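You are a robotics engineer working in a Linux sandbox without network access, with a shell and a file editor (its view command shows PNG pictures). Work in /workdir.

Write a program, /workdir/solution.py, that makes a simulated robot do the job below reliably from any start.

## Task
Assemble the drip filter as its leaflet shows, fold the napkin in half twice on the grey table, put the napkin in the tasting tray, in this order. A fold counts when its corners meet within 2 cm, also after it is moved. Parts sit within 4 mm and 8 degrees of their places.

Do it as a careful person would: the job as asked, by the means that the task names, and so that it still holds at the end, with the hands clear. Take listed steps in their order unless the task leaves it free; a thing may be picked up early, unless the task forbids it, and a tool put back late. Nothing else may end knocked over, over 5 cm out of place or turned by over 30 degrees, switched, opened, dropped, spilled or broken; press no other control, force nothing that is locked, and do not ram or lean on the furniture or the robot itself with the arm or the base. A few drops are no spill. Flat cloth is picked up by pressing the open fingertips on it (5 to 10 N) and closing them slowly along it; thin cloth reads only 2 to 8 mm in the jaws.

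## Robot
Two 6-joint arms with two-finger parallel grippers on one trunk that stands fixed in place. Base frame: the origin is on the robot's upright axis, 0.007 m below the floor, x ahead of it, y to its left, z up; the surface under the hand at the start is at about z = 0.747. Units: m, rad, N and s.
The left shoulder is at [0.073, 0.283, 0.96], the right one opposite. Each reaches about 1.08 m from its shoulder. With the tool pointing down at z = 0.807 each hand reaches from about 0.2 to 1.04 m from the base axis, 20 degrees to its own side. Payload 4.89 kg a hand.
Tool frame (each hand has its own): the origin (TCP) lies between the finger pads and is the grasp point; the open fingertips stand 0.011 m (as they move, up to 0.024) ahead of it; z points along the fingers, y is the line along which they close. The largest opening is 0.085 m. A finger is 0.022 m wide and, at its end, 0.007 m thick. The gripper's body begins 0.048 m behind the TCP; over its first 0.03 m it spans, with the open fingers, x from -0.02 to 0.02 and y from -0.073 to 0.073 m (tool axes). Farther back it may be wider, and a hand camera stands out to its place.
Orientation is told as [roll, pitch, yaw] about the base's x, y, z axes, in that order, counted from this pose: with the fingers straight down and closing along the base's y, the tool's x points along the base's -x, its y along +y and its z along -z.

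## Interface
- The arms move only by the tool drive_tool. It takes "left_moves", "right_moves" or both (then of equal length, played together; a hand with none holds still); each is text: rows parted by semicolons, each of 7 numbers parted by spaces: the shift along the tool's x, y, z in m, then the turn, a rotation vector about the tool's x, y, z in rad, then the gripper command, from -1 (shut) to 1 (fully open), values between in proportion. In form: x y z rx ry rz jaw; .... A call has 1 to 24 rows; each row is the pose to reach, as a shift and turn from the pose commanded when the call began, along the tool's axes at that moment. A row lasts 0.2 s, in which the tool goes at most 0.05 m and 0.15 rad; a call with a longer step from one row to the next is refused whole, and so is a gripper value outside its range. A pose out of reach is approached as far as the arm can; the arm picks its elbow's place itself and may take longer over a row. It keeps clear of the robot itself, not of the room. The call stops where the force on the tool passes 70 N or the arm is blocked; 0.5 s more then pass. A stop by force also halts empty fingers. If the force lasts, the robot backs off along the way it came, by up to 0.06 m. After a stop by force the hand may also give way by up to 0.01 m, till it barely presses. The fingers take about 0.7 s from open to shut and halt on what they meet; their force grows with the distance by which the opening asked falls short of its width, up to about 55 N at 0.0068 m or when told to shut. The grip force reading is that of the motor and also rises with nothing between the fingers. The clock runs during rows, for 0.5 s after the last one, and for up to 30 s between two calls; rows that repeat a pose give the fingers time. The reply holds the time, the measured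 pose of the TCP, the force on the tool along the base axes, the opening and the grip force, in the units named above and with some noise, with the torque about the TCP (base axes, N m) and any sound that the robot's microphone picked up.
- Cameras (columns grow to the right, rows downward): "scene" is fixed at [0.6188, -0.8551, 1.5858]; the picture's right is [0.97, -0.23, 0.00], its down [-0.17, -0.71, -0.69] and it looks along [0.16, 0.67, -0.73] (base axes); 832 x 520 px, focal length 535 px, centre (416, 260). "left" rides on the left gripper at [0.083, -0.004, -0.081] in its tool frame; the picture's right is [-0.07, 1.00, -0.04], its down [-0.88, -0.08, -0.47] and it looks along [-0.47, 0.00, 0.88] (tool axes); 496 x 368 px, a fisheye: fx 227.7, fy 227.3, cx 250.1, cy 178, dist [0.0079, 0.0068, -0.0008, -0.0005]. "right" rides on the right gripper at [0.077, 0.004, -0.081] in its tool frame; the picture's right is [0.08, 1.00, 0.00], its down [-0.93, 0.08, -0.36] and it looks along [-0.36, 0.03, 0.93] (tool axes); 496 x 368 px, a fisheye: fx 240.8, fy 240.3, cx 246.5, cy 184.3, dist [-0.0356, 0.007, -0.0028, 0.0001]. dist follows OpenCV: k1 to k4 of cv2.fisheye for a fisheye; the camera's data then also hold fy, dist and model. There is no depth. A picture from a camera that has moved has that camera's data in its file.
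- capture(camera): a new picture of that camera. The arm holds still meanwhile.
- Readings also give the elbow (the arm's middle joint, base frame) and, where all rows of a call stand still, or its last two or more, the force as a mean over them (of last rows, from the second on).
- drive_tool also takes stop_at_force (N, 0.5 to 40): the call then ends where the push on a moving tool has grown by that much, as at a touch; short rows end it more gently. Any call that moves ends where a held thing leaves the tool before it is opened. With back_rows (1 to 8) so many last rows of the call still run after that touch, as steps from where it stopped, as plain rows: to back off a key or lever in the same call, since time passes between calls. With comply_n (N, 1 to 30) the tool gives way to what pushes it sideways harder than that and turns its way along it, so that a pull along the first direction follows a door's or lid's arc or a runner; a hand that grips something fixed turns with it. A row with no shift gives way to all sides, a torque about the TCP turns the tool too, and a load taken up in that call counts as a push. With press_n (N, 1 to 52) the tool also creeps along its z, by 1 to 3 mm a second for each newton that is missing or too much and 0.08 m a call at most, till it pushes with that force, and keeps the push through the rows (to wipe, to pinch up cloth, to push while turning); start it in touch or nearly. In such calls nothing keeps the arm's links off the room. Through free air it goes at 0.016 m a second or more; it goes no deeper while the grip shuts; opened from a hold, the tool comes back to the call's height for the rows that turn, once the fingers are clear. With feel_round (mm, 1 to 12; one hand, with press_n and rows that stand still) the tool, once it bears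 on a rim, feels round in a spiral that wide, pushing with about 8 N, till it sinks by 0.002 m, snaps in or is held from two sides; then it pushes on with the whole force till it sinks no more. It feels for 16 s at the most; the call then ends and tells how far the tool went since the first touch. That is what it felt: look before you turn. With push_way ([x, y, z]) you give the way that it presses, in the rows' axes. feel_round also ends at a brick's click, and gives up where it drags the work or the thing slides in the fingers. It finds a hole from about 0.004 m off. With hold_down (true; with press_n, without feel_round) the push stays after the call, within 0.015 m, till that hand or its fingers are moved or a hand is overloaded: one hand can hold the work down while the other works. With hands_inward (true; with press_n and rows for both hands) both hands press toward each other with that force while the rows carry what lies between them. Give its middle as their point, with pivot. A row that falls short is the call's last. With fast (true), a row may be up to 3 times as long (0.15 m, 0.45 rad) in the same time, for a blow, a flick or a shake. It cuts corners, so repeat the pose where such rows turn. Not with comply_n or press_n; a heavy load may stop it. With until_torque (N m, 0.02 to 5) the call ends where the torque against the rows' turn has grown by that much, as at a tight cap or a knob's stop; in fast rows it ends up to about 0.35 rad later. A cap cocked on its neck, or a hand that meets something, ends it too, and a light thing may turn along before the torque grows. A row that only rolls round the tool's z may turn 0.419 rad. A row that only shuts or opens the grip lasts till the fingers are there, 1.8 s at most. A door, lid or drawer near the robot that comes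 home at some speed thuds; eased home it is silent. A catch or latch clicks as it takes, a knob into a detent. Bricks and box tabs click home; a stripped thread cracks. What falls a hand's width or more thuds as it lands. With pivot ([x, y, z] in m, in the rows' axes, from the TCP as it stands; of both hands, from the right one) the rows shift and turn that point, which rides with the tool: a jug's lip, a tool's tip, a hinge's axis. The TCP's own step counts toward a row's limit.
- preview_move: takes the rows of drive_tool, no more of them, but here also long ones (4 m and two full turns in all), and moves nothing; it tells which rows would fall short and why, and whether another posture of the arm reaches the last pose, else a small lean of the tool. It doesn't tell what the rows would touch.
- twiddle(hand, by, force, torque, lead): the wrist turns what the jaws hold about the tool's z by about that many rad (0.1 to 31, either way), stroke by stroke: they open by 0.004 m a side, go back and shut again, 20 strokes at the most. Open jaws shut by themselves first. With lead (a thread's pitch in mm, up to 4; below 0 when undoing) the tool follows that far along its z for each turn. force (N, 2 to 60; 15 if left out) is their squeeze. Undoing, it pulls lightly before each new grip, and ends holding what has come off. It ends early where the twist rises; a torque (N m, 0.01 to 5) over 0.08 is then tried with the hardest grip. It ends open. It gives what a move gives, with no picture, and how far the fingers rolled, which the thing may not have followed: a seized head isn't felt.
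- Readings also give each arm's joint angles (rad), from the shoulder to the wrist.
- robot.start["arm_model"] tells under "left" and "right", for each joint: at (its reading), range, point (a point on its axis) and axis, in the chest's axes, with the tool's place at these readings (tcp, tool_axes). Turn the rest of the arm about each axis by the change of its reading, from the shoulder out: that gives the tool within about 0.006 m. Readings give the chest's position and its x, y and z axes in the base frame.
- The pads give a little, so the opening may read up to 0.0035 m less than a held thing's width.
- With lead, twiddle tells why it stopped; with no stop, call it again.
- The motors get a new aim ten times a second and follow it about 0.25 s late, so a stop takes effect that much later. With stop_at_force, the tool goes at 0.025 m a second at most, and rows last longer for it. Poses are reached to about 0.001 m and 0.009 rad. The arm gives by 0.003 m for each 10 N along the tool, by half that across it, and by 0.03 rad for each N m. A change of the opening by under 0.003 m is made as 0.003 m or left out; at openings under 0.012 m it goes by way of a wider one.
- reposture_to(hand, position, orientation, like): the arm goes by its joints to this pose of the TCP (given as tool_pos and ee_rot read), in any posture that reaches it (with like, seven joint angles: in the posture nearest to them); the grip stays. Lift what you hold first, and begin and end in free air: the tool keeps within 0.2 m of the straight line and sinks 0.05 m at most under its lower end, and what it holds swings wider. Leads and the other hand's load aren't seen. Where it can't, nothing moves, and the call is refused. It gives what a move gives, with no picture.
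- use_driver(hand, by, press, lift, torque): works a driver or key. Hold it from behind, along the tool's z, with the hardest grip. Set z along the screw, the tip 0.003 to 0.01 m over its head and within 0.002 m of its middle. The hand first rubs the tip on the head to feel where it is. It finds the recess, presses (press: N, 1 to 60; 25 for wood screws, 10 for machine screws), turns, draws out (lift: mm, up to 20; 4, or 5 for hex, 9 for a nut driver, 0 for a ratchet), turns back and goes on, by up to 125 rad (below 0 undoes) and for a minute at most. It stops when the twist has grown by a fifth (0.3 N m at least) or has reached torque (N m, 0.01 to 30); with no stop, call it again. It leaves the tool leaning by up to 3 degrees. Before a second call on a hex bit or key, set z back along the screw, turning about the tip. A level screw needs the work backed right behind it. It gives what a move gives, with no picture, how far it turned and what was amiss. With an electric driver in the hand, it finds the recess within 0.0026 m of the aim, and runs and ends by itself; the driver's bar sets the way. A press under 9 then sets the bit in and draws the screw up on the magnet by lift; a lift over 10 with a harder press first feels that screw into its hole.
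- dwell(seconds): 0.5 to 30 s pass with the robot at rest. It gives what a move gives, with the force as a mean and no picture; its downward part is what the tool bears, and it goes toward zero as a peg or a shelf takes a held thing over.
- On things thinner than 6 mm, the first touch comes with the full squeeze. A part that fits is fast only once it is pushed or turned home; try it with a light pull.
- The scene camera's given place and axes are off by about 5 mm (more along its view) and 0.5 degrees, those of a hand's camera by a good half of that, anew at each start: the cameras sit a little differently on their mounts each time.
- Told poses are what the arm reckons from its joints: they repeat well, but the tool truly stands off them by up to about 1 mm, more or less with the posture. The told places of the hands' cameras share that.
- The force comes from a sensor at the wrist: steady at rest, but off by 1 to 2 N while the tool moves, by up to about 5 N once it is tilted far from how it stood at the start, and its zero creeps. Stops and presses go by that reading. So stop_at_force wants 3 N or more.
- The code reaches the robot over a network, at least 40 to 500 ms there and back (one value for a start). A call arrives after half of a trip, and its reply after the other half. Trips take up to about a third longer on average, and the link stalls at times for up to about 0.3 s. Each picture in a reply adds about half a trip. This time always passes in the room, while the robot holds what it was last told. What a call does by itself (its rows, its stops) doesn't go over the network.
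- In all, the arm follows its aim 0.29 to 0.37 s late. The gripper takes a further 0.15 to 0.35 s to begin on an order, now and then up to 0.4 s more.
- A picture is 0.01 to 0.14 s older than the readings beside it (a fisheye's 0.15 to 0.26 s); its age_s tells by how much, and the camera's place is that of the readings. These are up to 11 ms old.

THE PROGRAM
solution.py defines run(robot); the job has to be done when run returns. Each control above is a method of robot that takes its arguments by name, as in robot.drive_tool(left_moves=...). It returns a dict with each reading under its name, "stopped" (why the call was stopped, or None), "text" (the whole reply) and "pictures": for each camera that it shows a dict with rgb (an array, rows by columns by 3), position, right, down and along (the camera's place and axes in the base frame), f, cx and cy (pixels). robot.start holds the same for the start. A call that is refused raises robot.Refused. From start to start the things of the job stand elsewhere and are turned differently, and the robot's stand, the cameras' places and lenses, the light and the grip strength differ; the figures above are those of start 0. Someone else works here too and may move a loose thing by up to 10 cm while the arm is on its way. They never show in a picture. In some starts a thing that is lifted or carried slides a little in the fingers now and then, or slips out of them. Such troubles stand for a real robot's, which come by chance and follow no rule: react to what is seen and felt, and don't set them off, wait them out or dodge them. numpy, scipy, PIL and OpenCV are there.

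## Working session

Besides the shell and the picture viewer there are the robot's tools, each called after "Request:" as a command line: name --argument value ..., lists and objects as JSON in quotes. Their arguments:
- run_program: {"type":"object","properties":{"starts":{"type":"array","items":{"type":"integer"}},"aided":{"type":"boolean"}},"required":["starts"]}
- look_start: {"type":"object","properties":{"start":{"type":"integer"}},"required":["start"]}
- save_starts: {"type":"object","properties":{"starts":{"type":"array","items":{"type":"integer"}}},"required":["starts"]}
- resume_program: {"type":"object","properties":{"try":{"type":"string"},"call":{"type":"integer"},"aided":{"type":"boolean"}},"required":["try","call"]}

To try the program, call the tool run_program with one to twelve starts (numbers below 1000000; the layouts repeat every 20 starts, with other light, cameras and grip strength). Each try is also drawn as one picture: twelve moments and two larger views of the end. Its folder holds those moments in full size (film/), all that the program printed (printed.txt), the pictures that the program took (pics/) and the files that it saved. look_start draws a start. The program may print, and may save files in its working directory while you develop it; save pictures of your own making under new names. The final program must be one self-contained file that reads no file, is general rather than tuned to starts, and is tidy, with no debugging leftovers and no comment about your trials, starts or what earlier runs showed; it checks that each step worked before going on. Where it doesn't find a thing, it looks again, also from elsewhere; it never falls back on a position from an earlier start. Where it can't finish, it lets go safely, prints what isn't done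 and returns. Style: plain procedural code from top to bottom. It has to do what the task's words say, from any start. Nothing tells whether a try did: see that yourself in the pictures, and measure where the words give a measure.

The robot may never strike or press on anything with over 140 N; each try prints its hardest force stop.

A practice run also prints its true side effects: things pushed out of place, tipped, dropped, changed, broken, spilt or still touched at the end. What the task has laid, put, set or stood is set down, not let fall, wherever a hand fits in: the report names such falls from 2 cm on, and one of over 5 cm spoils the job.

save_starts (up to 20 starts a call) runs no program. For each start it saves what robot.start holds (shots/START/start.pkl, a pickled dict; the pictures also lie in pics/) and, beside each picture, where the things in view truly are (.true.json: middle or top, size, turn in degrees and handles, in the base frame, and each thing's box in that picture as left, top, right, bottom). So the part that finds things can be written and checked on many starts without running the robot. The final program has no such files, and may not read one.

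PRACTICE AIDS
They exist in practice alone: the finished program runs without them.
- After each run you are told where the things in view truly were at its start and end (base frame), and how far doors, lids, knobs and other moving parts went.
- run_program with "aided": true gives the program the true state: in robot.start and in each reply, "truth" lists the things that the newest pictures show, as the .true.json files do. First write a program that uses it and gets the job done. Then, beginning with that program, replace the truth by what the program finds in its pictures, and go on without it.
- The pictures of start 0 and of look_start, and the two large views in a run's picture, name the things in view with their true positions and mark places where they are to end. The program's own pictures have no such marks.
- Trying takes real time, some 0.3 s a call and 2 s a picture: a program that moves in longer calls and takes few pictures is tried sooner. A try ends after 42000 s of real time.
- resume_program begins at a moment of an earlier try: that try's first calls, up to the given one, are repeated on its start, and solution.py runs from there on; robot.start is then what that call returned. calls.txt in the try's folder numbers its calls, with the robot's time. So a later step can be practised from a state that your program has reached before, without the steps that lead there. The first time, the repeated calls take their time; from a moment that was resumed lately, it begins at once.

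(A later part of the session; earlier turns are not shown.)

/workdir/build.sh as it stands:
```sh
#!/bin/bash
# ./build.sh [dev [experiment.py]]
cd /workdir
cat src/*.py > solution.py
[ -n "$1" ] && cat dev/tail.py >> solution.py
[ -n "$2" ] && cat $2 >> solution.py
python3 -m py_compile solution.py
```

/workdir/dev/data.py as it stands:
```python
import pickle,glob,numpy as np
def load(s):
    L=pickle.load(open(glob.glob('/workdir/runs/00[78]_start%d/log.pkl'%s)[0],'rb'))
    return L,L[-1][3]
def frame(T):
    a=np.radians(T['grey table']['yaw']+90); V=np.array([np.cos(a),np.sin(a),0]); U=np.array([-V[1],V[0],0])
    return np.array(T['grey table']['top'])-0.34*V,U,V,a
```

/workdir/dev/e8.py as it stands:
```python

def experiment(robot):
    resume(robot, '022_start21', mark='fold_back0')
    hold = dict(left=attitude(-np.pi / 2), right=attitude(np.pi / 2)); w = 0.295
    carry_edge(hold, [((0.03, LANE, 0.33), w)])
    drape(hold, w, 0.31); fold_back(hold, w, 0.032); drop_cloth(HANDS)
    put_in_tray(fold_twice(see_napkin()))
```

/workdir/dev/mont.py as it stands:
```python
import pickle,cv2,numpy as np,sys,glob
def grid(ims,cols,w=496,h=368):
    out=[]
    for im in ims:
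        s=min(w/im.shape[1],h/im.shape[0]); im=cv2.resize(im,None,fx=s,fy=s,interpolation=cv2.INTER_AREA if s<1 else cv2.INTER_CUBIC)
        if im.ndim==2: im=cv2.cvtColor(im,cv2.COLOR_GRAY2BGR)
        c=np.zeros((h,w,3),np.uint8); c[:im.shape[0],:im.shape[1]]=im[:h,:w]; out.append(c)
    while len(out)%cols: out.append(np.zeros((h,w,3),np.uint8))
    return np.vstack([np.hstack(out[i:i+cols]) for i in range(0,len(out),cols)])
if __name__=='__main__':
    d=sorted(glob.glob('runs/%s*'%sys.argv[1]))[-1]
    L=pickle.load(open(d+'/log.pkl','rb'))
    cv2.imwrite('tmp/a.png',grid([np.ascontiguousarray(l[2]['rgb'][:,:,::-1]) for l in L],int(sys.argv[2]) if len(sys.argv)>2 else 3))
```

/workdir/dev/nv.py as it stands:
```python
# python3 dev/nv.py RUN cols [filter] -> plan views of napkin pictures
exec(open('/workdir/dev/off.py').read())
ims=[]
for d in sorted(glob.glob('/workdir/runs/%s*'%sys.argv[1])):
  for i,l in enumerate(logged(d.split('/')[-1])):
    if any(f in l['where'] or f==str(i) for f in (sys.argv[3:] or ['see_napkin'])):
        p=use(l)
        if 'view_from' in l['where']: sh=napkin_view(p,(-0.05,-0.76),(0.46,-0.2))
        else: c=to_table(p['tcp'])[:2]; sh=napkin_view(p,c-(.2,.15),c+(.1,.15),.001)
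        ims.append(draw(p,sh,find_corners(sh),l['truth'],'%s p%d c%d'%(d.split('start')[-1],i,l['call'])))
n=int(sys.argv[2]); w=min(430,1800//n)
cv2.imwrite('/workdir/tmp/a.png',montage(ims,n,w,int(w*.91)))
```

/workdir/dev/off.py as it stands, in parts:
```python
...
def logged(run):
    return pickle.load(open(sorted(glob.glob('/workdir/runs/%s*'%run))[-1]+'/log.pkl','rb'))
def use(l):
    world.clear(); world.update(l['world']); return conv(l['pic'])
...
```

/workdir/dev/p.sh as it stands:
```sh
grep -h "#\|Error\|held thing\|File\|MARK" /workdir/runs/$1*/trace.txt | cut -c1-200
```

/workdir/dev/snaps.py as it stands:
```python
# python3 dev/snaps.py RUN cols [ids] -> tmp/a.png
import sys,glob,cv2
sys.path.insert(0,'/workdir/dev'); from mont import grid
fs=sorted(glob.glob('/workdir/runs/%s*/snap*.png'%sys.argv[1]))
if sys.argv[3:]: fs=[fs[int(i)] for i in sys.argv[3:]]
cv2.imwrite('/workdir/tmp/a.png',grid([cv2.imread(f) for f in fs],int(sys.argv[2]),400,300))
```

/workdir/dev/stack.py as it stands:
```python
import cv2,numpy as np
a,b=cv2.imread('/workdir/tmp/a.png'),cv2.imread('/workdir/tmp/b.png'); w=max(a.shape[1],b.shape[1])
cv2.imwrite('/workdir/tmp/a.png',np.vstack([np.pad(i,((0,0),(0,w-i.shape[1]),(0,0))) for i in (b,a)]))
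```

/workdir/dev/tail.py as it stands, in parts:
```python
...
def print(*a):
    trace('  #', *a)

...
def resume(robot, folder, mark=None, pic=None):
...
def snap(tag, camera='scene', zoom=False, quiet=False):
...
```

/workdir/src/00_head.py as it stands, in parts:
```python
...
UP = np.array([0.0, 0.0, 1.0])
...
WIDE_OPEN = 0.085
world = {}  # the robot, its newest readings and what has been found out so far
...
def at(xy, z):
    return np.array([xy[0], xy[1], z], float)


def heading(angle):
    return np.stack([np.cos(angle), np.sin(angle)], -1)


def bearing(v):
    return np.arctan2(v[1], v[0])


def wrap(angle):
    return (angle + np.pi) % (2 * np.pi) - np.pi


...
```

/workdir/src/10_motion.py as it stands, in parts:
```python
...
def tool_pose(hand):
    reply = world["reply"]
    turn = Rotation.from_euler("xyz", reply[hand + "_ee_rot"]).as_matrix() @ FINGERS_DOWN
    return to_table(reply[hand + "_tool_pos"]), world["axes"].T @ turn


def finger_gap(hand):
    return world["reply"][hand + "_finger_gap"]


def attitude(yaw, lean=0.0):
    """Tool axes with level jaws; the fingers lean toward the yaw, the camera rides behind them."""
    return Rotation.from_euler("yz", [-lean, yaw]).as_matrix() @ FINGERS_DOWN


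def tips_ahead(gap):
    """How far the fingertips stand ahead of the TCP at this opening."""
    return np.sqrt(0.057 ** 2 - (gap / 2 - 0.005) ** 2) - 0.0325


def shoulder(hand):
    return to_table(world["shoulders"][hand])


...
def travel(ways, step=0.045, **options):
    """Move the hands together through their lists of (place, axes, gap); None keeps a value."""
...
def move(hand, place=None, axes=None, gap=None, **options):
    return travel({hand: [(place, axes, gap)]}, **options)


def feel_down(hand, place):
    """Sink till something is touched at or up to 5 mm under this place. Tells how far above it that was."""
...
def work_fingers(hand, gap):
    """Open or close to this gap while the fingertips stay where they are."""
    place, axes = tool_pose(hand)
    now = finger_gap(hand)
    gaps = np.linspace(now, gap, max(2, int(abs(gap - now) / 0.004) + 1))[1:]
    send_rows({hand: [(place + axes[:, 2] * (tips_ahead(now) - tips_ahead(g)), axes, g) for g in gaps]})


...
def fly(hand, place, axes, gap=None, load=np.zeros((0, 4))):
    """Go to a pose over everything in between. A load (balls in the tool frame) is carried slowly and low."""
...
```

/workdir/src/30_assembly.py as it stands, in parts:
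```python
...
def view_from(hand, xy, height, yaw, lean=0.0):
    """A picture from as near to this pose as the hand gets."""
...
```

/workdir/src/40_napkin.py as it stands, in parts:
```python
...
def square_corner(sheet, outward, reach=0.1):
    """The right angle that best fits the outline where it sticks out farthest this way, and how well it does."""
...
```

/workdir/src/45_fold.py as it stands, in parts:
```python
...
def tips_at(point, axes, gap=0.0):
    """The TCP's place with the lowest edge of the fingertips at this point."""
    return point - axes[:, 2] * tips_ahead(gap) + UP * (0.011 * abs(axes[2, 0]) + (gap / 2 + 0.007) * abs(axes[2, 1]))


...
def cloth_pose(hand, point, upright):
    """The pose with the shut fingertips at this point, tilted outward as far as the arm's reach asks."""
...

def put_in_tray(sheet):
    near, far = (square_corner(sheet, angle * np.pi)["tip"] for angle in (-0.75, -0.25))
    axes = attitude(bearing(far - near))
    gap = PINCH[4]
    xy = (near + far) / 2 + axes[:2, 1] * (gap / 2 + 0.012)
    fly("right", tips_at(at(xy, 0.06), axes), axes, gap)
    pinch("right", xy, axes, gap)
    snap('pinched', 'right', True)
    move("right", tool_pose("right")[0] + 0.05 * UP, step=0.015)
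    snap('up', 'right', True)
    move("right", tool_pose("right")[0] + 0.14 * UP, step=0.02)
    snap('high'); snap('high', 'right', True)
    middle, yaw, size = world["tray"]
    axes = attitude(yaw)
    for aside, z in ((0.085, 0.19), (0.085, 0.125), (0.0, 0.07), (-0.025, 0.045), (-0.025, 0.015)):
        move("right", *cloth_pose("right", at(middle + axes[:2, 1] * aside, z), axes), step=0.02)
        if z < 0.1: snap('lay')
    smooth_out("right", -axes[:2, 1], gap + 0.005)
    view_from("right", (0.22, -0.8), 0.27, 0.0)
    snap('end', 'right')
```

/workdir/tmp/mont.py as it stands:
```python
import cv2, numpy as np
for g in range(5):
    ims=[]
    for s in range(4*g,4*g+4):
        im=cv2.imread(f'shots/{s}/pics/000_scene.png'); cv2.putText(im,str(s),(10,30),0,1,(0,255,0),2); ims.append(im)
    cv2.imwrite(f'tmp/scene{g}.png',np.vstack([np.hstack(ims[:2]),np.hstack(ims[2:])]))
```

```bash
cd /workdir; bash dev/p.sh 025; python3 dev/snaps.py 025 4; cp tmp/a.png tmp/b.png; python3 dev/nv.py 025 4; python3 dev/stack.py
```

```text
  # drape [ 0.31 -0.42  0.03]
MARK fold_back0 343 [[297, -583, 19], [299, -256, 13], [37, -265, 0], [46, -592, 0]]
  # ends [(array([ 0.0306, -0.2657]), np.float64(1.0)), (array([ 0.0452, -0.5895]), np.float64(0.96))] 0.295
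  # down 348 [[68, -590, 4], [52, -268, 3], [30, -269, 0], [43, -593, 0]] 0.48 top 31
  # [ 0.0696 -0.2796  0.0119]
  # [ 0.0834 -0.5731  0.0106]
  # ironed 357 [[31, -590, 10], [21, -266, 5], [21, -265, 0], [32, -591, 0]] 0.5 top 13
MARK drop_cloth0 357 [[31, -590, 10], [21, -266, 5], [21, -265, 0], [32, -591, 0]]
MARK see_napkin0 360 [[31, -590, 10], [21, -266, 5], [21, -265, 0], [32, -591, 0]]
MARK fold_twice0 364 [[31, -590, 10], [21, -266, 5], [21, -265, 0], [32, -591, 0]]
  # closer [-2.5 -0.5]
  # right pinch [ 0.0329 -0.2923] 1.5
  # closer [-9.5 11.5]
  # left pinch [ 0.1633 -0.2719] 7.7
  # drape [ 0.28   -0.42    0.0522]
MARK fold_back1 381 [[34, -497, 2], [266, -492, 47], [268, -505, 42], [32, -492, 11]]
  # ends [(array([ 0.0287, -0.3365]), np.float64(0.96)), (array([ 0.0315, -0.4969]), np.float64(0.96))] 0.13249839261373153
  # down 386 [[33, -499, 2], [65, -489, 6], [66, -501, 3], [29, -493, 4]] 0.25 top 30
  # [ 0.0774 -0.3491  0.0145]
  # [ 0.0798 -0.482   0.0144]
  # ironed 394 [[33, -500, 2], [39, -487, 10], [36, -496, 4], [30, -494, 4]] 0.25 top 20
MARK drop_cloth1 394 [[33, -500, 2], [39, -487, 10], [36, -496, 4], [30, -494, 4]]
MARK see_napkin1 397 [[33, -500, 2], [39, -487, 10], [36, -496, 4], [30, -494, 4]]
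MARK put_in_tray0 401 [[33, -500, 2], [39, -487, 10], [36, -496, 4], [30, -494, 4]]
  # right pinch [ 0.1133 -0.4592] 2.4
  # pinched 408 [[36, -502, 1], [69, -501, 17], [81, -519, 9], [32, -496, 9]] 0.24 top 37
  # up 410 [[23, -500, 1], [72, -503, 61], [77, -517, 32], [20, -493, 10]] 0.23 top 81
  # high 412 [[102, -535, 22], [75, -504, 203], [79, -517, 173], [86, -521, 9]] 0.14 top 222
  # high 413 [[103, -536, 21], [75, -504, 203], [79, -517, 173], [86, -521, 9]] 0.14 top 222
  # lay 417 [[207, -717, 23], [219, -856, 80], [225, -866, 47], [193, -685, 11]] 0.26 top 102
  # lay 419 [[206, -717, 22], [222, -881, 53], [227, -890, 20], [196, -688, 8]] 0.28 top 76
  # lay 421 [[206, -717, 22], [222, -881, 23], [252, -883, 5], [197, -686, 8]] 0.29 top 61
  # end 428 [[207, -714, 22], [198, -913, 5], [234, -899, 6], [201, -685, 8]] 0.33 top 60
MARK end 428 [[207, -714, 22], [198, -913, 5], [234, -899, 6], [201, -685, 8]]
```

View /workdir/tmp/a.png

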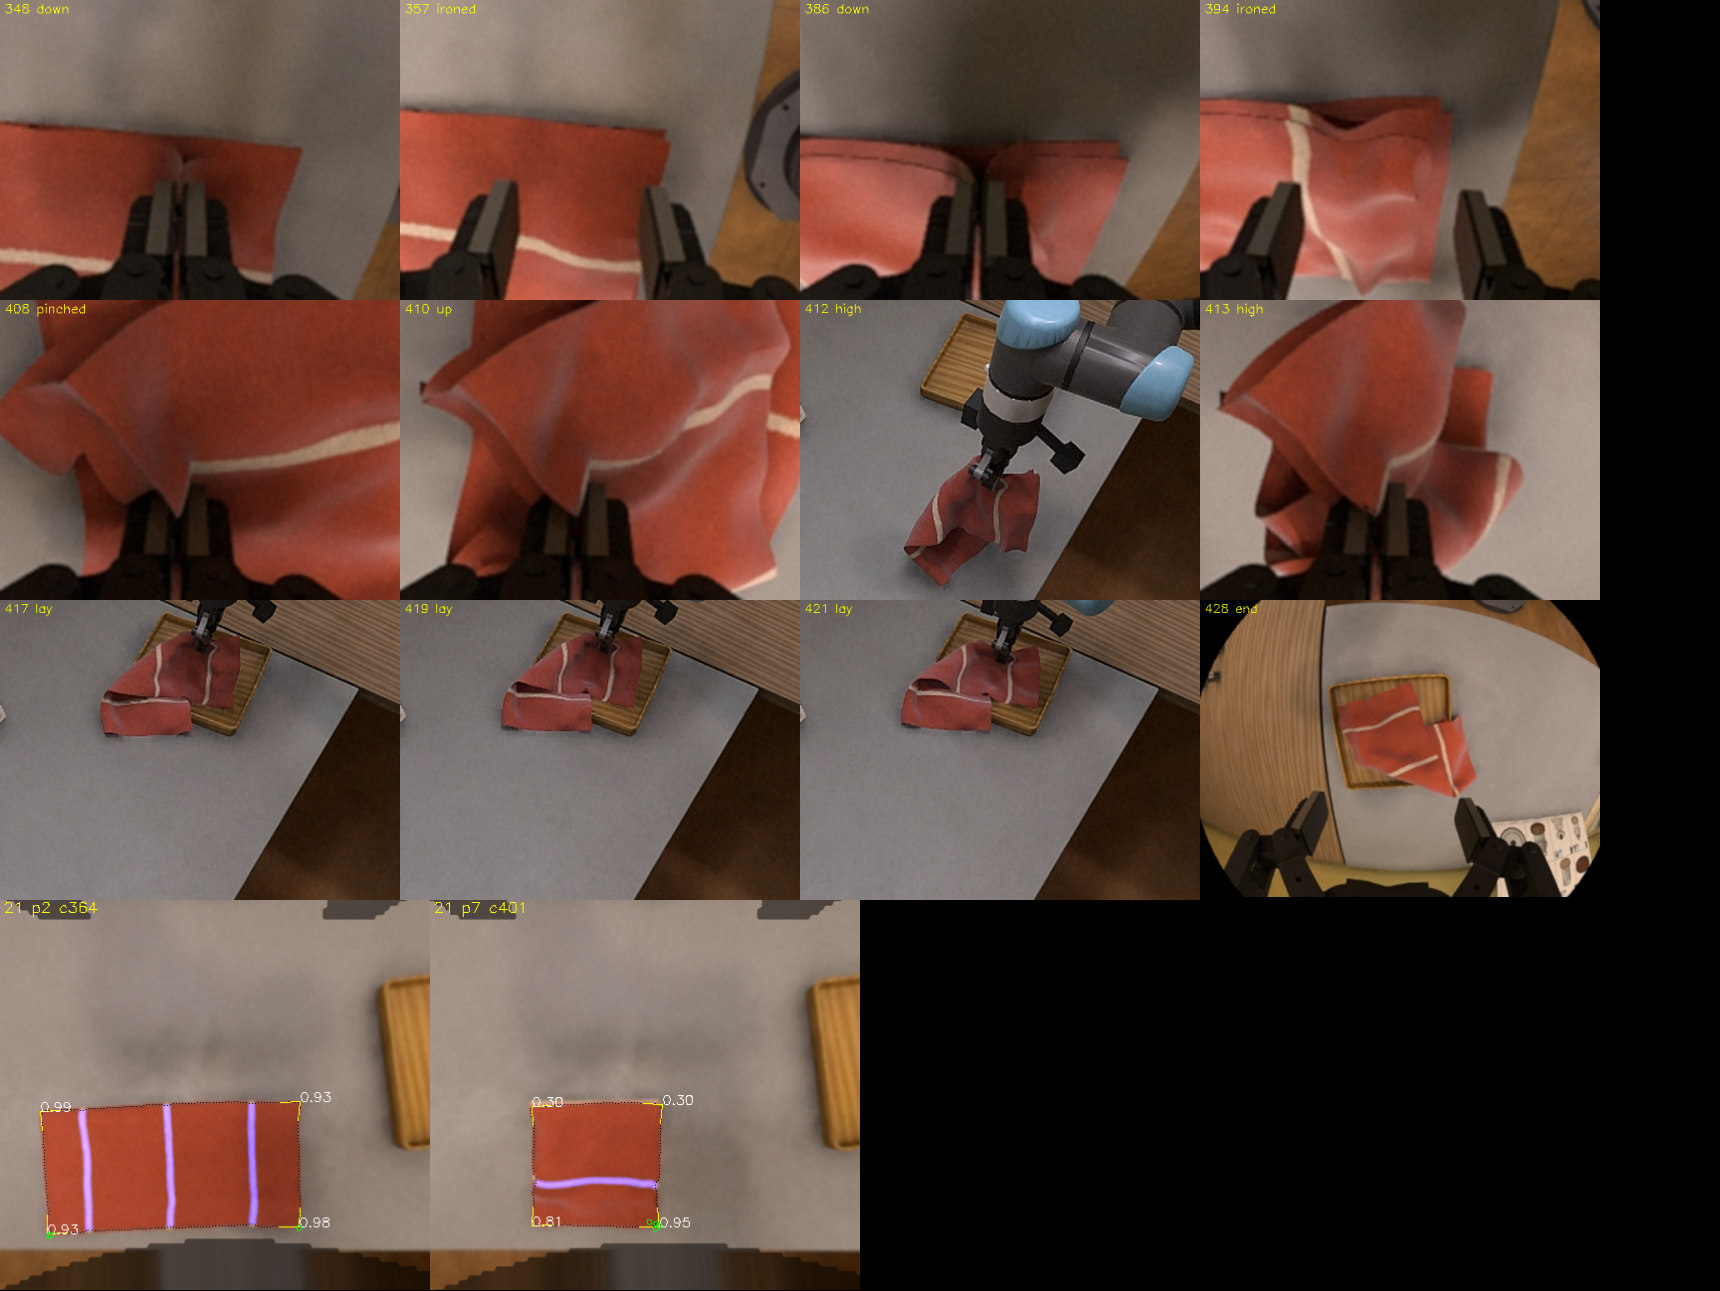

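```bash
cd /workdir
python3 - <<'E'
s=open('src/45_fold.py').read()
a=s.index('def put_in_tray')
s=s[:a]+'''def nosing(yaw, tilt):
    """Tool axes with one finger over the other, tilted from straight down toward this yaw."""
    return Rotation.from_euler("yz", [-tilt, yaw]).as_matrix() @ attitude(np.pi / 2)


def put_in_tray(sheet):
    hand = "right"
    left, right = (square_corner(sheet, angle * np.pi)["tip"] for angle in (0.75, -0.75))
    turn, edge = wrap(bearing(right - left) + np.pi / 2), (left + right) / 2
    axes = attitude(turn)
    place = tips_at(at(edge + 0.05 * heading(turn), 0.003), axes, WIDE_OPEN)
    fly(hand, place + 0.03 * UP, axes, WIDE_OPEN)
    feel_down(hand, place)
    move(hand, at((0.02, edge[1]), tool_pose(hand)[0][2]), attitude(0), step=0.006, press_n=2.5)
    move(hand, tool_pose(hand)[0] + 0.07 * UP)
    snap('slid', 'right')
    level = nosing(0, np.pi / 2)
    travel({hand: [(np.array([-0.09, edge[1], 0.1]), level, 0.07), (np.array([-0.09, edge[1], -0.005]), None, None)]})
    move(hand, np.array([-0.007 - tips_ahead(0.07), edge[1], 0.0]))
    snap('before', 'right')
    work_fingers(hand, 0.0)
    move(hand, gap=0.0)
    snap('shut', 'right'); print(finger_gap(hand), world["reply"]["right_wrist_force"])
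    travel({hand: [(np.array([-0.035, edge[1], 0.04]), None, None), cloth_pose(hand, np.array([0.02, edge[1], 0.19]), nosing(0, 0.5))]}, step=0.02)
    snap('high'); snap('high', 'right')
    middle, yaw, size = world["tray"]
    for ahead, z, tilt in ((size / 2 + 0.02, 0.2, 0.5), (size / 2 + 0.02, 0.15, 0.5), (0.03, 0.07, 0.75), (-0.055, 0.04, 0.75), (-0.06, 0.018, 0.75)):
        move(hand, *cloth_pose(hand, at(middle + ahead * heading(yaw), z), nosing(yaw, tilt)), step=0.02)
        if z < 0.1: snap('lay')
    place, axes = tool_pose(hand)
    move(hand, place + 0.008 * UP, gap=0.022)
    move(hand, place + 0.01 * UP - 0.07 * axes[:, 2], step=0.01)
    snap('off')
    view_from("right", (0.22, -0.8), 0.27, 0.0)
    snap('end', 'right')


'''
open('src/45_fold.py','w').write(s)
E
./build.sh dev dev/e8.py
```

```text
(no output)
```

Request:
resume_program --try "022_start21" --call 339 --aided true

```text
start 21: the program ran to its end; ended at 978 s after 95 calls; force stops 0; side effects: none; picture: runs/026_start21/film.png
truly, at the start (base frame, m): coaster middle [0.883, -0.217, 0.745], turned 8.0 degrees; tasting glass middle [0.803, 0.074, 0.78], turned 91.0 degrees; filter plate middle [0.649, -0.033, 0.747], turned 79.0 degrees; filter cup middle [0.793, -0.008, 0.765], turned 93.0 degrees; filter press middle [1.009, -0.011, 0.759], turned 173.0 degrees; filter lid middle [0.739, -0.179, 0.753], turned 1.0 degrees; napkin middle [0.768, -0.386, 0.752], its own corners [[0.743, -0.342, 0.738], [0.806, -0.292, 0.746], [0.874, -0.362, 0.738], [0.673, -0.476, 0.738]], 33% lying open; grey table top [0.897, -0.352, 0.738], turned -99.0 degrees; tasting tray top [0.75, -0.667, 0.742], turned -92.0 degrees; tasting tray middle [0.75, -0.667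, 0.751], turned -92.0 degrees; tower lid middle [0.715, 0.188, 0.752], turned -91.0 degrees
truly, at the end (base frame, m): coaster middle [0.867, 0.071, 0.745], turned -10.0 degrees; tasting glass middle [0.868, 0.071, 0.786], turned 103.0 degrees; filter plate middle [0.868, 0.071, 0.831], turned 95.0 degrees; filter cup middle [0.868, 0.07, 0.857], turned 69.0 degrees; filter lid middle [0.868, 0.069, 0.892], turned 20.0 degrees; napkin middle [0.61, -0.249, 0.741], its own corners [[0.525, -0.319, 0.727], [0.526, -0.304, 0.746], [0.522, -0.306, 0.738], [0.521, -0.314, 0.729]], 24% lying open; grey table top [0.897, -0.352, 0.738], turned -99.0 degrees; tasting tray top [0.75, -0.667, 0.742], turned -92.0 degrees; tasting tray middle [0.75, -0.667, 0.751], turned -92.0 degrees
```

```bash
cd /workdir; bash dev/p.sh 026 | grep -v "drop_cl\|see_nap"; python3 dev/snaps.py 026 5 4 5 6 7 8 9 10 11 12 13
```

```text
  # drape [ 0.31 -0.42  0.03]
MARK fold_back0 343 [[296, -583, 20], [299, -257, 13], [37, -264, 0], [45, -592, 0]]
  # ends [(array([ 0.0332, -0.2645]), np.float64(1.0)), (array([ 0.0442, -0.5888]), np.float64(0.96))] 0.295
  # down 348 [[67, -589, 4], [53, -271, 3], [31, -269, 0], [41, -593, 0]] 0.48 top 29
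  # [ 0.0709 -0.279   0.0125]
  # [ 0.0822 -0.5727  0.0104]
  # ironed 358 [[30, -589, 9], [26, -263, 6], [23, -262, 0], [29, -588, 0]] 0.5 top 12
MARK fold_twice0 366 [[30, -589, 9], [26, -263, 6], [23, -262, 0], [29, -588, 0]]
  # closer [-3.  -1.5]
  # right pinch [ 0.0362 -0.2906] 1.5
  # closer [-9.5 12.5]
  # left pinch [ 0.1662 -0.2718] 1.5
  # drape [ 0.28   -0.42    0.0522]
MARK fold_back1 383 [[36, -485, 2], [267, -490, 47], [274, -500, 39], [36, -481, 13]]
  # ends [(array([ 0.0355, -0.325 ]), np.float64(1.0)), (array([ 0.0336, -0.4847]), np.float64(0.95))] 0.13033579635113096
  # down 388 [[35, -486, 2], [67, -476, 7], [71, -485, 2], [31, -482, 4]] 0.24 top 32
  # [ 0.0833 -0.3405  0.0103]
  # [ 0.0818 -0.4699  0.0156]
  # ironed 397 [[40, -496, 2], [38, -480, 8], [40, -480, 7], [34, -492, 8]] 0.25 top 23
MARK put_in_tray0 404 [[40, -496, 2], [38, -480, 8], [40, -480, 7], [34, -492, 8]]
  # slid 409 [[-26, -498, -11], [-27, -483, 8], [-31, -485, 0], [-30, -493, -9]] 0.24 top 20
  # before 413 [[-26, -498, -11], [-27, -483, 8], [-31, -485, 0], [-30, -493, -9]] 0.24 top 20
  # shut 416 [[-26, -498, -11], [-27, -483, 8], [-31, -485, 0], [-30, -493, -9]] 0.24 top 20
  # 0.0 [1.8, -4.9, 2.5]
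  # high 418 [[-26, -498, -11], [-27, -483, 8], [-31, -485, 0], [-30, -493, -9]] 0.24 top 20
  # high 419 [[-26, -498, -11], [-27, -483, 8], [-31, -485, 0], [-30, -493, -9]] 0.24 top 20
  # lay 424 [[-26, -498, -11], [-27, -483, 8], [-31, -485, 0], [-30, -493, -9]] 0.24 top 20
  # lay 426 [[-26, -498, -11], [-27, -483, 8], [-31, -485, 0], [-30, -493, -9]] 0.24 top 20
  # lay 428 [[-26, -498, -11], [-27, -483, 8], [-31, -485, 0], [-30, -493, -9]] 0.24 top 20
  # off 431 [[-26, -498, -11], [-27, -483, 8], [-31, -485, 0], [-30, -493, -9]] 0.24 top 20
  # end 434 [[-26, -498, -11], [-27, -483, 8], [-31, -485, 0], [-30, -493, -9]] 0.24 top 20
MARK end 434 [[-26, -498, -11], [-27, -483, 8], [-31, -485, 0], [-30, -493, -9]]
```

View /workdir/tmp/a.png

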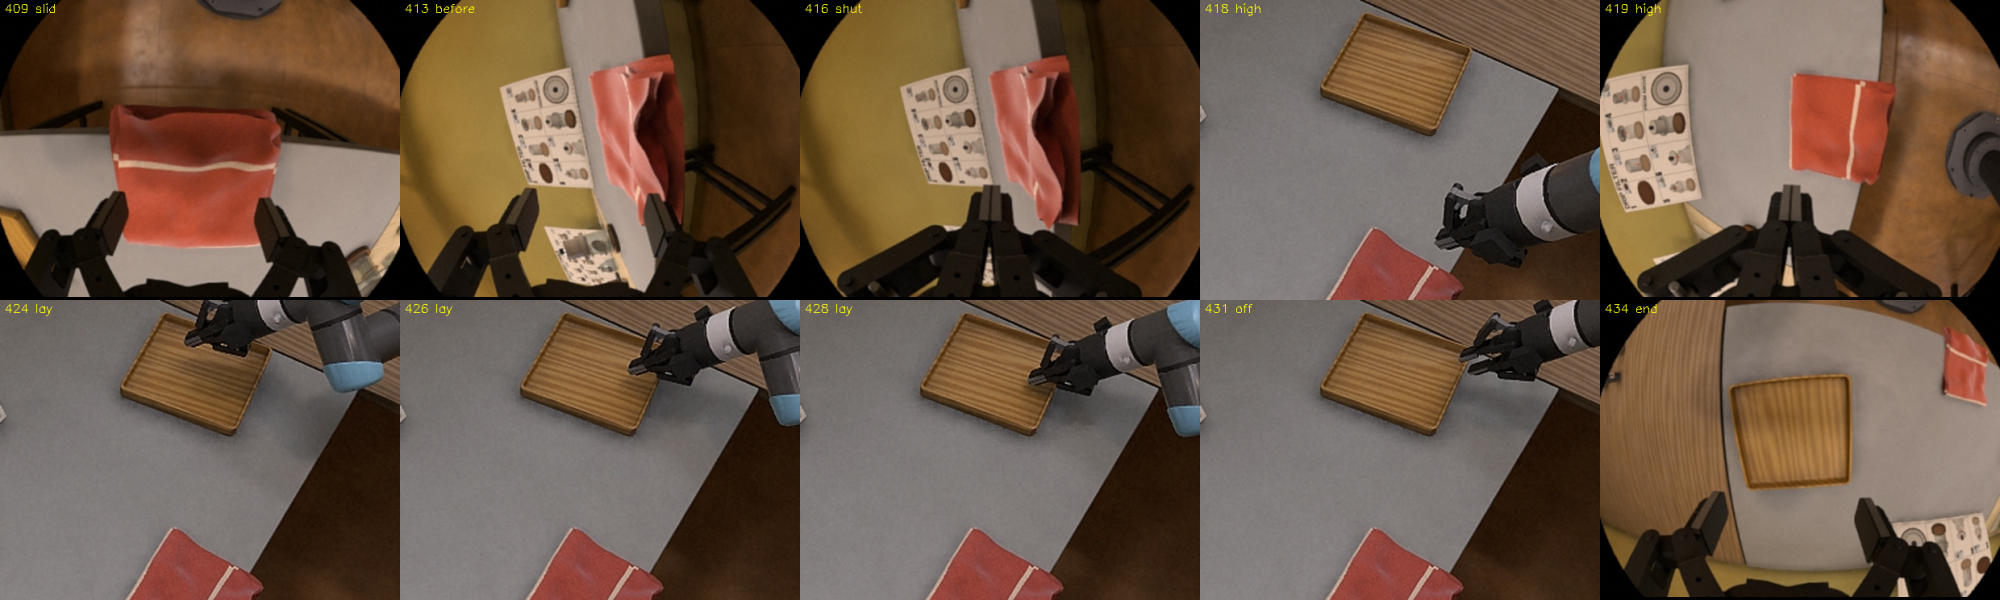

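```bash
cd /workdir && grep "^4[01][0-9] \|^39[0-9] \|^42[0-9] " runs/026_start21/trace.txt | grep -v pic | cut -c1-260; python3 - <<'E'
import pickle
s=pickle.load(open('/workdir/shots/1/start.pkl','rb')); m=s['arm_model']['right']; print(m['range'],m['at'])
exec(open('/workdir/dev/off.py').read()); use(logged('026')[-1]); print(shoulder('left'),shoulder('right'),world['tray'])
E
```

```text
390 900s feel_down<smooth_out<fold_back L [ 0.0836 -0.3403  0.0276] g0.0015 F[-0.3, -0.1, 1.4] stopped in row 3 (left hand): the force on the tool changed by as much as was asked; the commanded pose now lies on the row's line, as far along as the tool got
391 903s smooth_out<fold_back<wrapped L [ 0.0581 -0.34    0.0246] g0.0504 F[0.8, 0.1, 0.6] 
392 904s smooth_out<fold_back<wrapped L [ 0.058  -0.3396  0.054 ] g0.0504 F[0.4, 0.6, 0.0] 
393 906s feel_down<smooth_out<fold_back R [ 0.0813 -0.4792  0.0292] g0.0015 F[-0.8, -0.4, 3.4] stopped in row 5 (right hand): the force on the tool changed by as much as was asked; the commanded pose now lies on the row's line, as far along as the tool got
394 907s feel_down<smooth_out<fold_back R [ 0.0813 -0.4792  0.0292] g0.0015 F[-1.1, -0.5, 3.4] stopped in row 3 (right hand): the force on the tool changed by as much as was asked; the commanded pose now lies on the row's line, as far along as the tool got
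395 909s smooth_out<fold_back<wrapped R [ 0.0557 -0.478   0.0272] g0.0504 F[-0.3, -0.5, 1.6] 
396 911s smooth_out<fold_back<wrapped R [ 0.0558 -0.4779  0.0575] g0.0504 F[-0.8, -0.4, 1.2] 
398 912s drop_cloth<wrapped<fold_twice L [ 0.058  -0.3396  0.0537] g0.0504 F[0.4, 0.3, -0.4] R [ 0.0557 -0.4779  0.0573] g0.0504 F[-0.4, -0.6, 1.2] 
399 914s drop_cloth<wrapped<fold_twice L [ 0.058  -0.3396  0.0537] g0.0304 F[0.3, 0.4, -0.1] R [ 0.0557 -0.4779  0.0573] g0.0304 F[-0.4, -0.6, 1.1] 
400 916s drop_cloth<wrapped<fold_twice L [ 0.0578 -0.3398  0.1432] g0.0304 F[-0.1, 0.4, -1.0] R [ 0.0553 -0.4778  0.1469] g0.0304 F[-0.5, -0.5, 1.4] 
401 919s fly<park<view_from L [-0.1037  0.033   0.1437] g0.0625 F[-0.1, -0.1, -0.3] 
402 922s fly<park<view_from L [-0.2143  0.2848  0.3214] g0.0845 F[-0.4, 0.2, -0.7] 
403 928s fly<view_from<see_napkin R [ 0.2499 -0.4597  0.3202] g0.0847 F[0.4, -0.9, -0.2] 
405 931s fly<put_in_tray<wrapped R [ 0.0759 -0.4066  0.0428] g0.0847 F[0.7, -0.4, 0.0] 
406 934s feel_down<put_in_tray<wrapped R [ 0.0761 -0.4066  0.0137] g0.0847 F[0.4, -0.5, 1.6] stopped in row 12 (right hand): the force on the tool changed by as much as was asked; the commanded pose now lies on the row's line, as far along as the tool got
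407 937s put_in_tray<wrapped<experiment R [ 0.0203 -0.4142  0.0139] g0.0847 F[1.4, -0.8, 2.6] 
408 938s put_in_tray<wrapped<experiment R [ 0.02   -0.4144  0.0827] g0.0847 F[0.2, -0.5, -0.4] 
410 941s put_in_tray<wrapped<experiment R [-0.0429 -0.4146  0.0935] g0.0781 F[1.6, -3.3, 1.5] 
411 944s put_in_tray<wrapped<experiment R [-0.0682 -0.4123  0.0966] g0.0719 F[1.7, -5.2, 2.9] 
412 945s put_in_tray<wrapped<experiment R [-0.0519 -0.411   0.0658] g0.0719 F[1.7, -5.1, 2.9] 
414 950s work_fingers<put_in_tray<wrapped R [-0.0602 -0.4106  0.0678] g0.0000 F[1.6, -4.9, 2.6] 
415 951s put_in_tray<wrapped<experiment R [-0.0602 -0.4106  0.0678] g0.0000 F[1.8, -4.9, 2.5] 
417 956s put_in_tray<wrapped<experiment R [ 0.0076 -0.4139  0.2145] g0.0000 F[0.6, -2.1, 0.7] 
420 959s put_in_tray<wrapped<experiment R [ 0.1859 -0.6035  0.2195] g0.0000 F[0.8, -1.5, 1.0] 
421 962s put_in_tray<wrapped<experiment R [ 0.3633 -0.7925  0.2248] g0.0000 F[0.5, -1.9, 0.9] 
422 964s put_in_tray<wrapped<experiment R [ 0.3635 -0.7929  0.1749] g0.0000 F[0.9, -2.1, 1.0] 
423 966s put_in_tray<wrapped<experiment R [ 0.2634 -0.8047  0.0931] g0.0000 F[0.9, -2.9, 1.7] 
425 968s put_in_tray<wrapped<experiment R [ 0.1797 -0.8168  0.0624] g0.0000 F[0.8, -2.5, 1.5] 
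427 969s put_in_tray<wrapped<experiment R [ 0.1743 -0.8158  0.0413] g0.0000 F[0.9, -2.9, 1.8] 
429 971s put_in_tray<wrapped<experiment R [ 0.1745 -0.8158  0.0485] g0.0220 F[0.7, -2.9, 1.5] 
[[-2.96706, 2.96706], [-1.65806, 1.95477], [0.0, 0.0], [0.03491, 2.86234], [-1.15192, 4.76475], [-2.96706, 2.96706], [-3.05433, 3.05433]] [-0.47805, -0.01501, 0.0, 1.78163, 1.76645, 1.57027, -0.47874]
[-0.59905895  0.16072765  0.22228028] [-0.46937967 -0.66920204  0.22228028] (array([ 0.2503784 , -0.80695146]), np.float64(0.12750941493049817), 0.21211008727550507)
```

```bash
cd /workdir && cat > dev/e9.py <<'E'

def experiment(robot):
    resume(robot, '026_start21', mark='end')
    hand = 'right'
    fly(hand, np.array([0.02, -0.42, 0.2]), attitude(np.pi / 2))
    origin, frame = tool_pose(hand)
    for y in (-0.42, -0.55):
      for yaw, tilt in ((0, 0.8), (0, 1.0), (0, 1.2), (0, 1.4), (0, 1.57), (0.6, 1.3), (0.6, 1.57)):
        for x in (-0.01, -0.06):
            axes = nosing(yaw, tilt); place = np.array([x, y, -0.01]) - 0.02 * axes[:, 2]
            row = " ".join("%.5f" % v for v in (*((place - origin) @ frame), *Rotation.from_matrix(frame.T @ axes).as_rotvec(), 1))
            print(y, yaw, tilt, x, robot.r.preview_move(right_moves=row)['text'][:170].replace('\n', ' '))
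E
./build.sh dev dev/e9.py
```

```text
(no output)
```

Request:
resume_program --try "015_start21" --call 1 --aided true

```text
start 21: the program ran to its end; ended at 10 s after 30 calls; force stops 0; side effects: none; picture: runs/027_start21/film.png
truly, at the start (base frame, m): coaster middle [0.883, -0.217, 0.745], turned 8.0 degrees; tasting glass middle [0.803, 0.074, 0.78], turned 91.0 degrees; filter plate middle [0.649, -0.033, 0.747], turned 79.0 degrees; filter cup middle [0.793, -0.008, 0.765], turned 93.0 degrees; filter press middle [1.009, -0.011, 0.759], turned 173.0 degrees; filter lid middle [0.739, -0.179, 0.753], turned 1.0 degrees; napkin middle [0.768, -0.386, 0.752], its own corners [[0.743, -0.342, 0.738], [0.806, -0.292, 0.746], [0.874, -0.362, 0.738], [0.673, -0.476, 0.738]], 33% lying open; grey table top [0.897, -0.352, 0.738], turned -99.0 degrees; tasting tray top [0.75, -0.667, 0.742], turned -92.0 degrees; tasting tray middle [0.75, -0.667, 0.751], turned -92.0 degrees; tower lid middle [0.715, 0.188, 0.752], turned -91.0 degrees
truly, at the end (base frame, m): coaster middle [0.883, -0.217, 0.745], turned 8.0 degrees; tasting glass middle [0.803, 0.074, 0.78], turned 91.0 degrees; filter plate middle [0.649, -0.033, 0.747], turned 79.0 degrees; filter cup middle [0.793, -0.008, 0.765], turned 93.0 degrees; filter press middle [1.009, -0.011, 0.759], turned 173.0 degrees; filter lid middle [0.739, -0.179, 0.753], turned 1.0 degrees; napkin middle [0.768, -0.386, 0.752], its own corners [[0.743, -0.342, 0.738], [0.806, -0.292, 0.746], [0.874, -0.362, 0.738], [0.673, -0.476, 0.738]], 33% lying open; grey table top [0.897, -0.352, 0.738], turned -99.0 degrees; tasting tray top [0.75, -0.667, 0.742], turned -92.0 degrees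; tower lid middle [0.715, 0.188, 0.752], turned -91.0 degrees; water vessel middle [0.734, 0.363, 0.778], turned -95.0 degrees; drip spreader middle [0.831, 0.258, 0.747], turned -149.0 degrees; tower pillar middle [0.805, 0.399, 0.766], turned -91.0 degrees; ceramic filter middle [0.886, 0.321, 0.772], turned -150.0 degrees; coffee cylinder middle [0.924, 0.145, 0.767], turned -127.0 degrees; knurled dome nut middle [0.738, 0.49, 0.749], turned -96.0 degrees
```

```bash
cd /workdir && bash dev/p.sh 027 | cut -c1-190
```

```text
  # -0.42 0 0.8 -0.01 every row is in reach
  # -0.42 0 0.8 -0.06 every row is in reach
  # -0.42 0 1.0 -0.01 every row is in reach
  # -0.42 0 1.0 -0.06 every row is in reach
  # -0.42 0 1.2 -0.01 every row is in reach
  # -0.42 0 1.2 -0.06 every row is in reach
  # -0.42 0 1.4 -0.01 right hand would fall short: row 1 (row 1: joint 4 at its end (1 is at the shoulder); short by 0.016 m and 0.105 rad; another posture of the arm reaches the last pose)
  # -0.42 0 1.4 -0.06 right hand would fall short: row 1 (row 1: joint 4 at its end (1 is at the shoulder); short by 0.028 m and 0.175 rad; another posture of the arm reaches the last pose)
  # -0.42 0 1.57 -0.01 right hand would fall short: row 1 (row 1: joint 4 at its end (1 is at the shoulder); short by 0.036 m and 0.262 rad; another posture of the arm reaches the last pose)
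  # -0.42 0 1.57 -0.06 right hand would fall short: row 1 (row 1: joint 4 at its end (1 is at the shoulder); short by 0.046 m and 0.314 rad; another posture of the arm reaches the last pose)
  # -0.42 0.6 1.3 -0.01 right hand would fall short: row 1 (row 1: joint 4 at its end (1 is at the shoulder); short by 0.021 m and 0.14 rad; another posture of the arm reaches the last pose)
  # -0.42 0.6 1.3 -0.06 right hand would fall short: row 1 (row 1: joint 4 at its end (1 is at the shoulder); short by 0.039 m and 0.244 rad; another posture of the arm reaches the last pose
  # -0.42 0.6 1.57 -0.01 right hand would fall short: row 1 (row 1: joint 4 at its end (1 is at the shoulder); short by 0.052 m and 0.401 rad; another posture of the arm reaches the last pos
  # -0.42 0.6 1.57 -0.06 right hand would fall short: row 1 (row 1: joint 4 at its end (1 is at the shoulder); short by 0.067 m and 0.489 rad; another posture of the arm reaches the last pos
  # -0.55 0 0.8 -0.01 every row is in reach
  # -0.55 0 0.8 -0.06 right hand would fall short: row 1 (row 1: the arm would meet the robot's body; short by 0.021 m and 0.07 rad; no clear posture reaches the last pose from here; it does
  # -0.55 0 1.0 -0.01 every row is in reach
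  # -0.55 0 1.0 -0.06 right hand would fall short: row 1 (row 1: the arm would meet the robot's body; short by 0.043 m and 0.157 rad; another posture of the arm reaches the last pose)
  # -0.55 0 1.2 -0.01 right hand would fall short: row 1 (row 1: joint 4 at its end (1 is at the shoulder); short by 0.028 m and 0.14 rad; another posture of the arm reaches the last pose)
  # -0.55 0 1.2 -0.06 right hand would fall short: row 1 (row 1: the arm would meet the robot's body; short by 0.058 m and 0.279 rad; another posture of the arm reaches the last pose)
  # -0.55 0 1.4 -0.01 right hand would fall short: row 1 (row 1: joint 4 at its end (1 is at the shoulder); short by 0.052 m and 0.279 rad; another posture of the arm reaches the last pose)
  # -0.55 0 1.4 -0.06 right hand would fall short: row 1 (row 1: joint 4 at its end (1 is at the shoulder); short by 0.067 m and 0.349 rad; no clear posture reaches the last pose from here; 
  # -0.55 0 1.57 -0.01 right hand would fall short: row 1 (row 1: joint 4 at its end (1 is at the shoulder); short by 0.069 m and 0.419 rad; another posture of the arm reaches the last pose)
  # -0.55 0 1.57 -0.06 right hand would fall short: row 1 (row 1: joint 4 at its end (1 is at the shoulder); short by 0.083 m and 0.489 rad; no clear posture reaches the last pose from here;
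  # -0.55 0.6 1.3 -0.01 right hand would fall short: row 1 (row 1: the arm would meet the robot's body; short by 0.06 m and 0.332 rad; no clear posture reaches the last pose from here; it do
  # -0.55 0.6 1.3 -0.06 right hand would fall short: row 1 (row 1: the arm would meet the robot's body; short by 0.087 m and 0.454 rad; no clear posture reaches the last pose from here; it d
  # -0.55 0.6 1.57 -0.01 right hand would fall short: row 1 (row 1: the arm would meet the robot's body; short by 0.083 m and 0.541 rad; another posture of the arm reaches the last pose)
  # -0.55 0.6 1.57 -0.06 right hand would fall short: row 1 (row 1: the arm would meet the robot's body; short by 0.107 m and 0.663 rad; no clear posture reaches the last pose from here; it 
MARK end 436 [[193, -487, 0], [248, -428, 8], [326, -486, 0], [145, -630, 0]]
```

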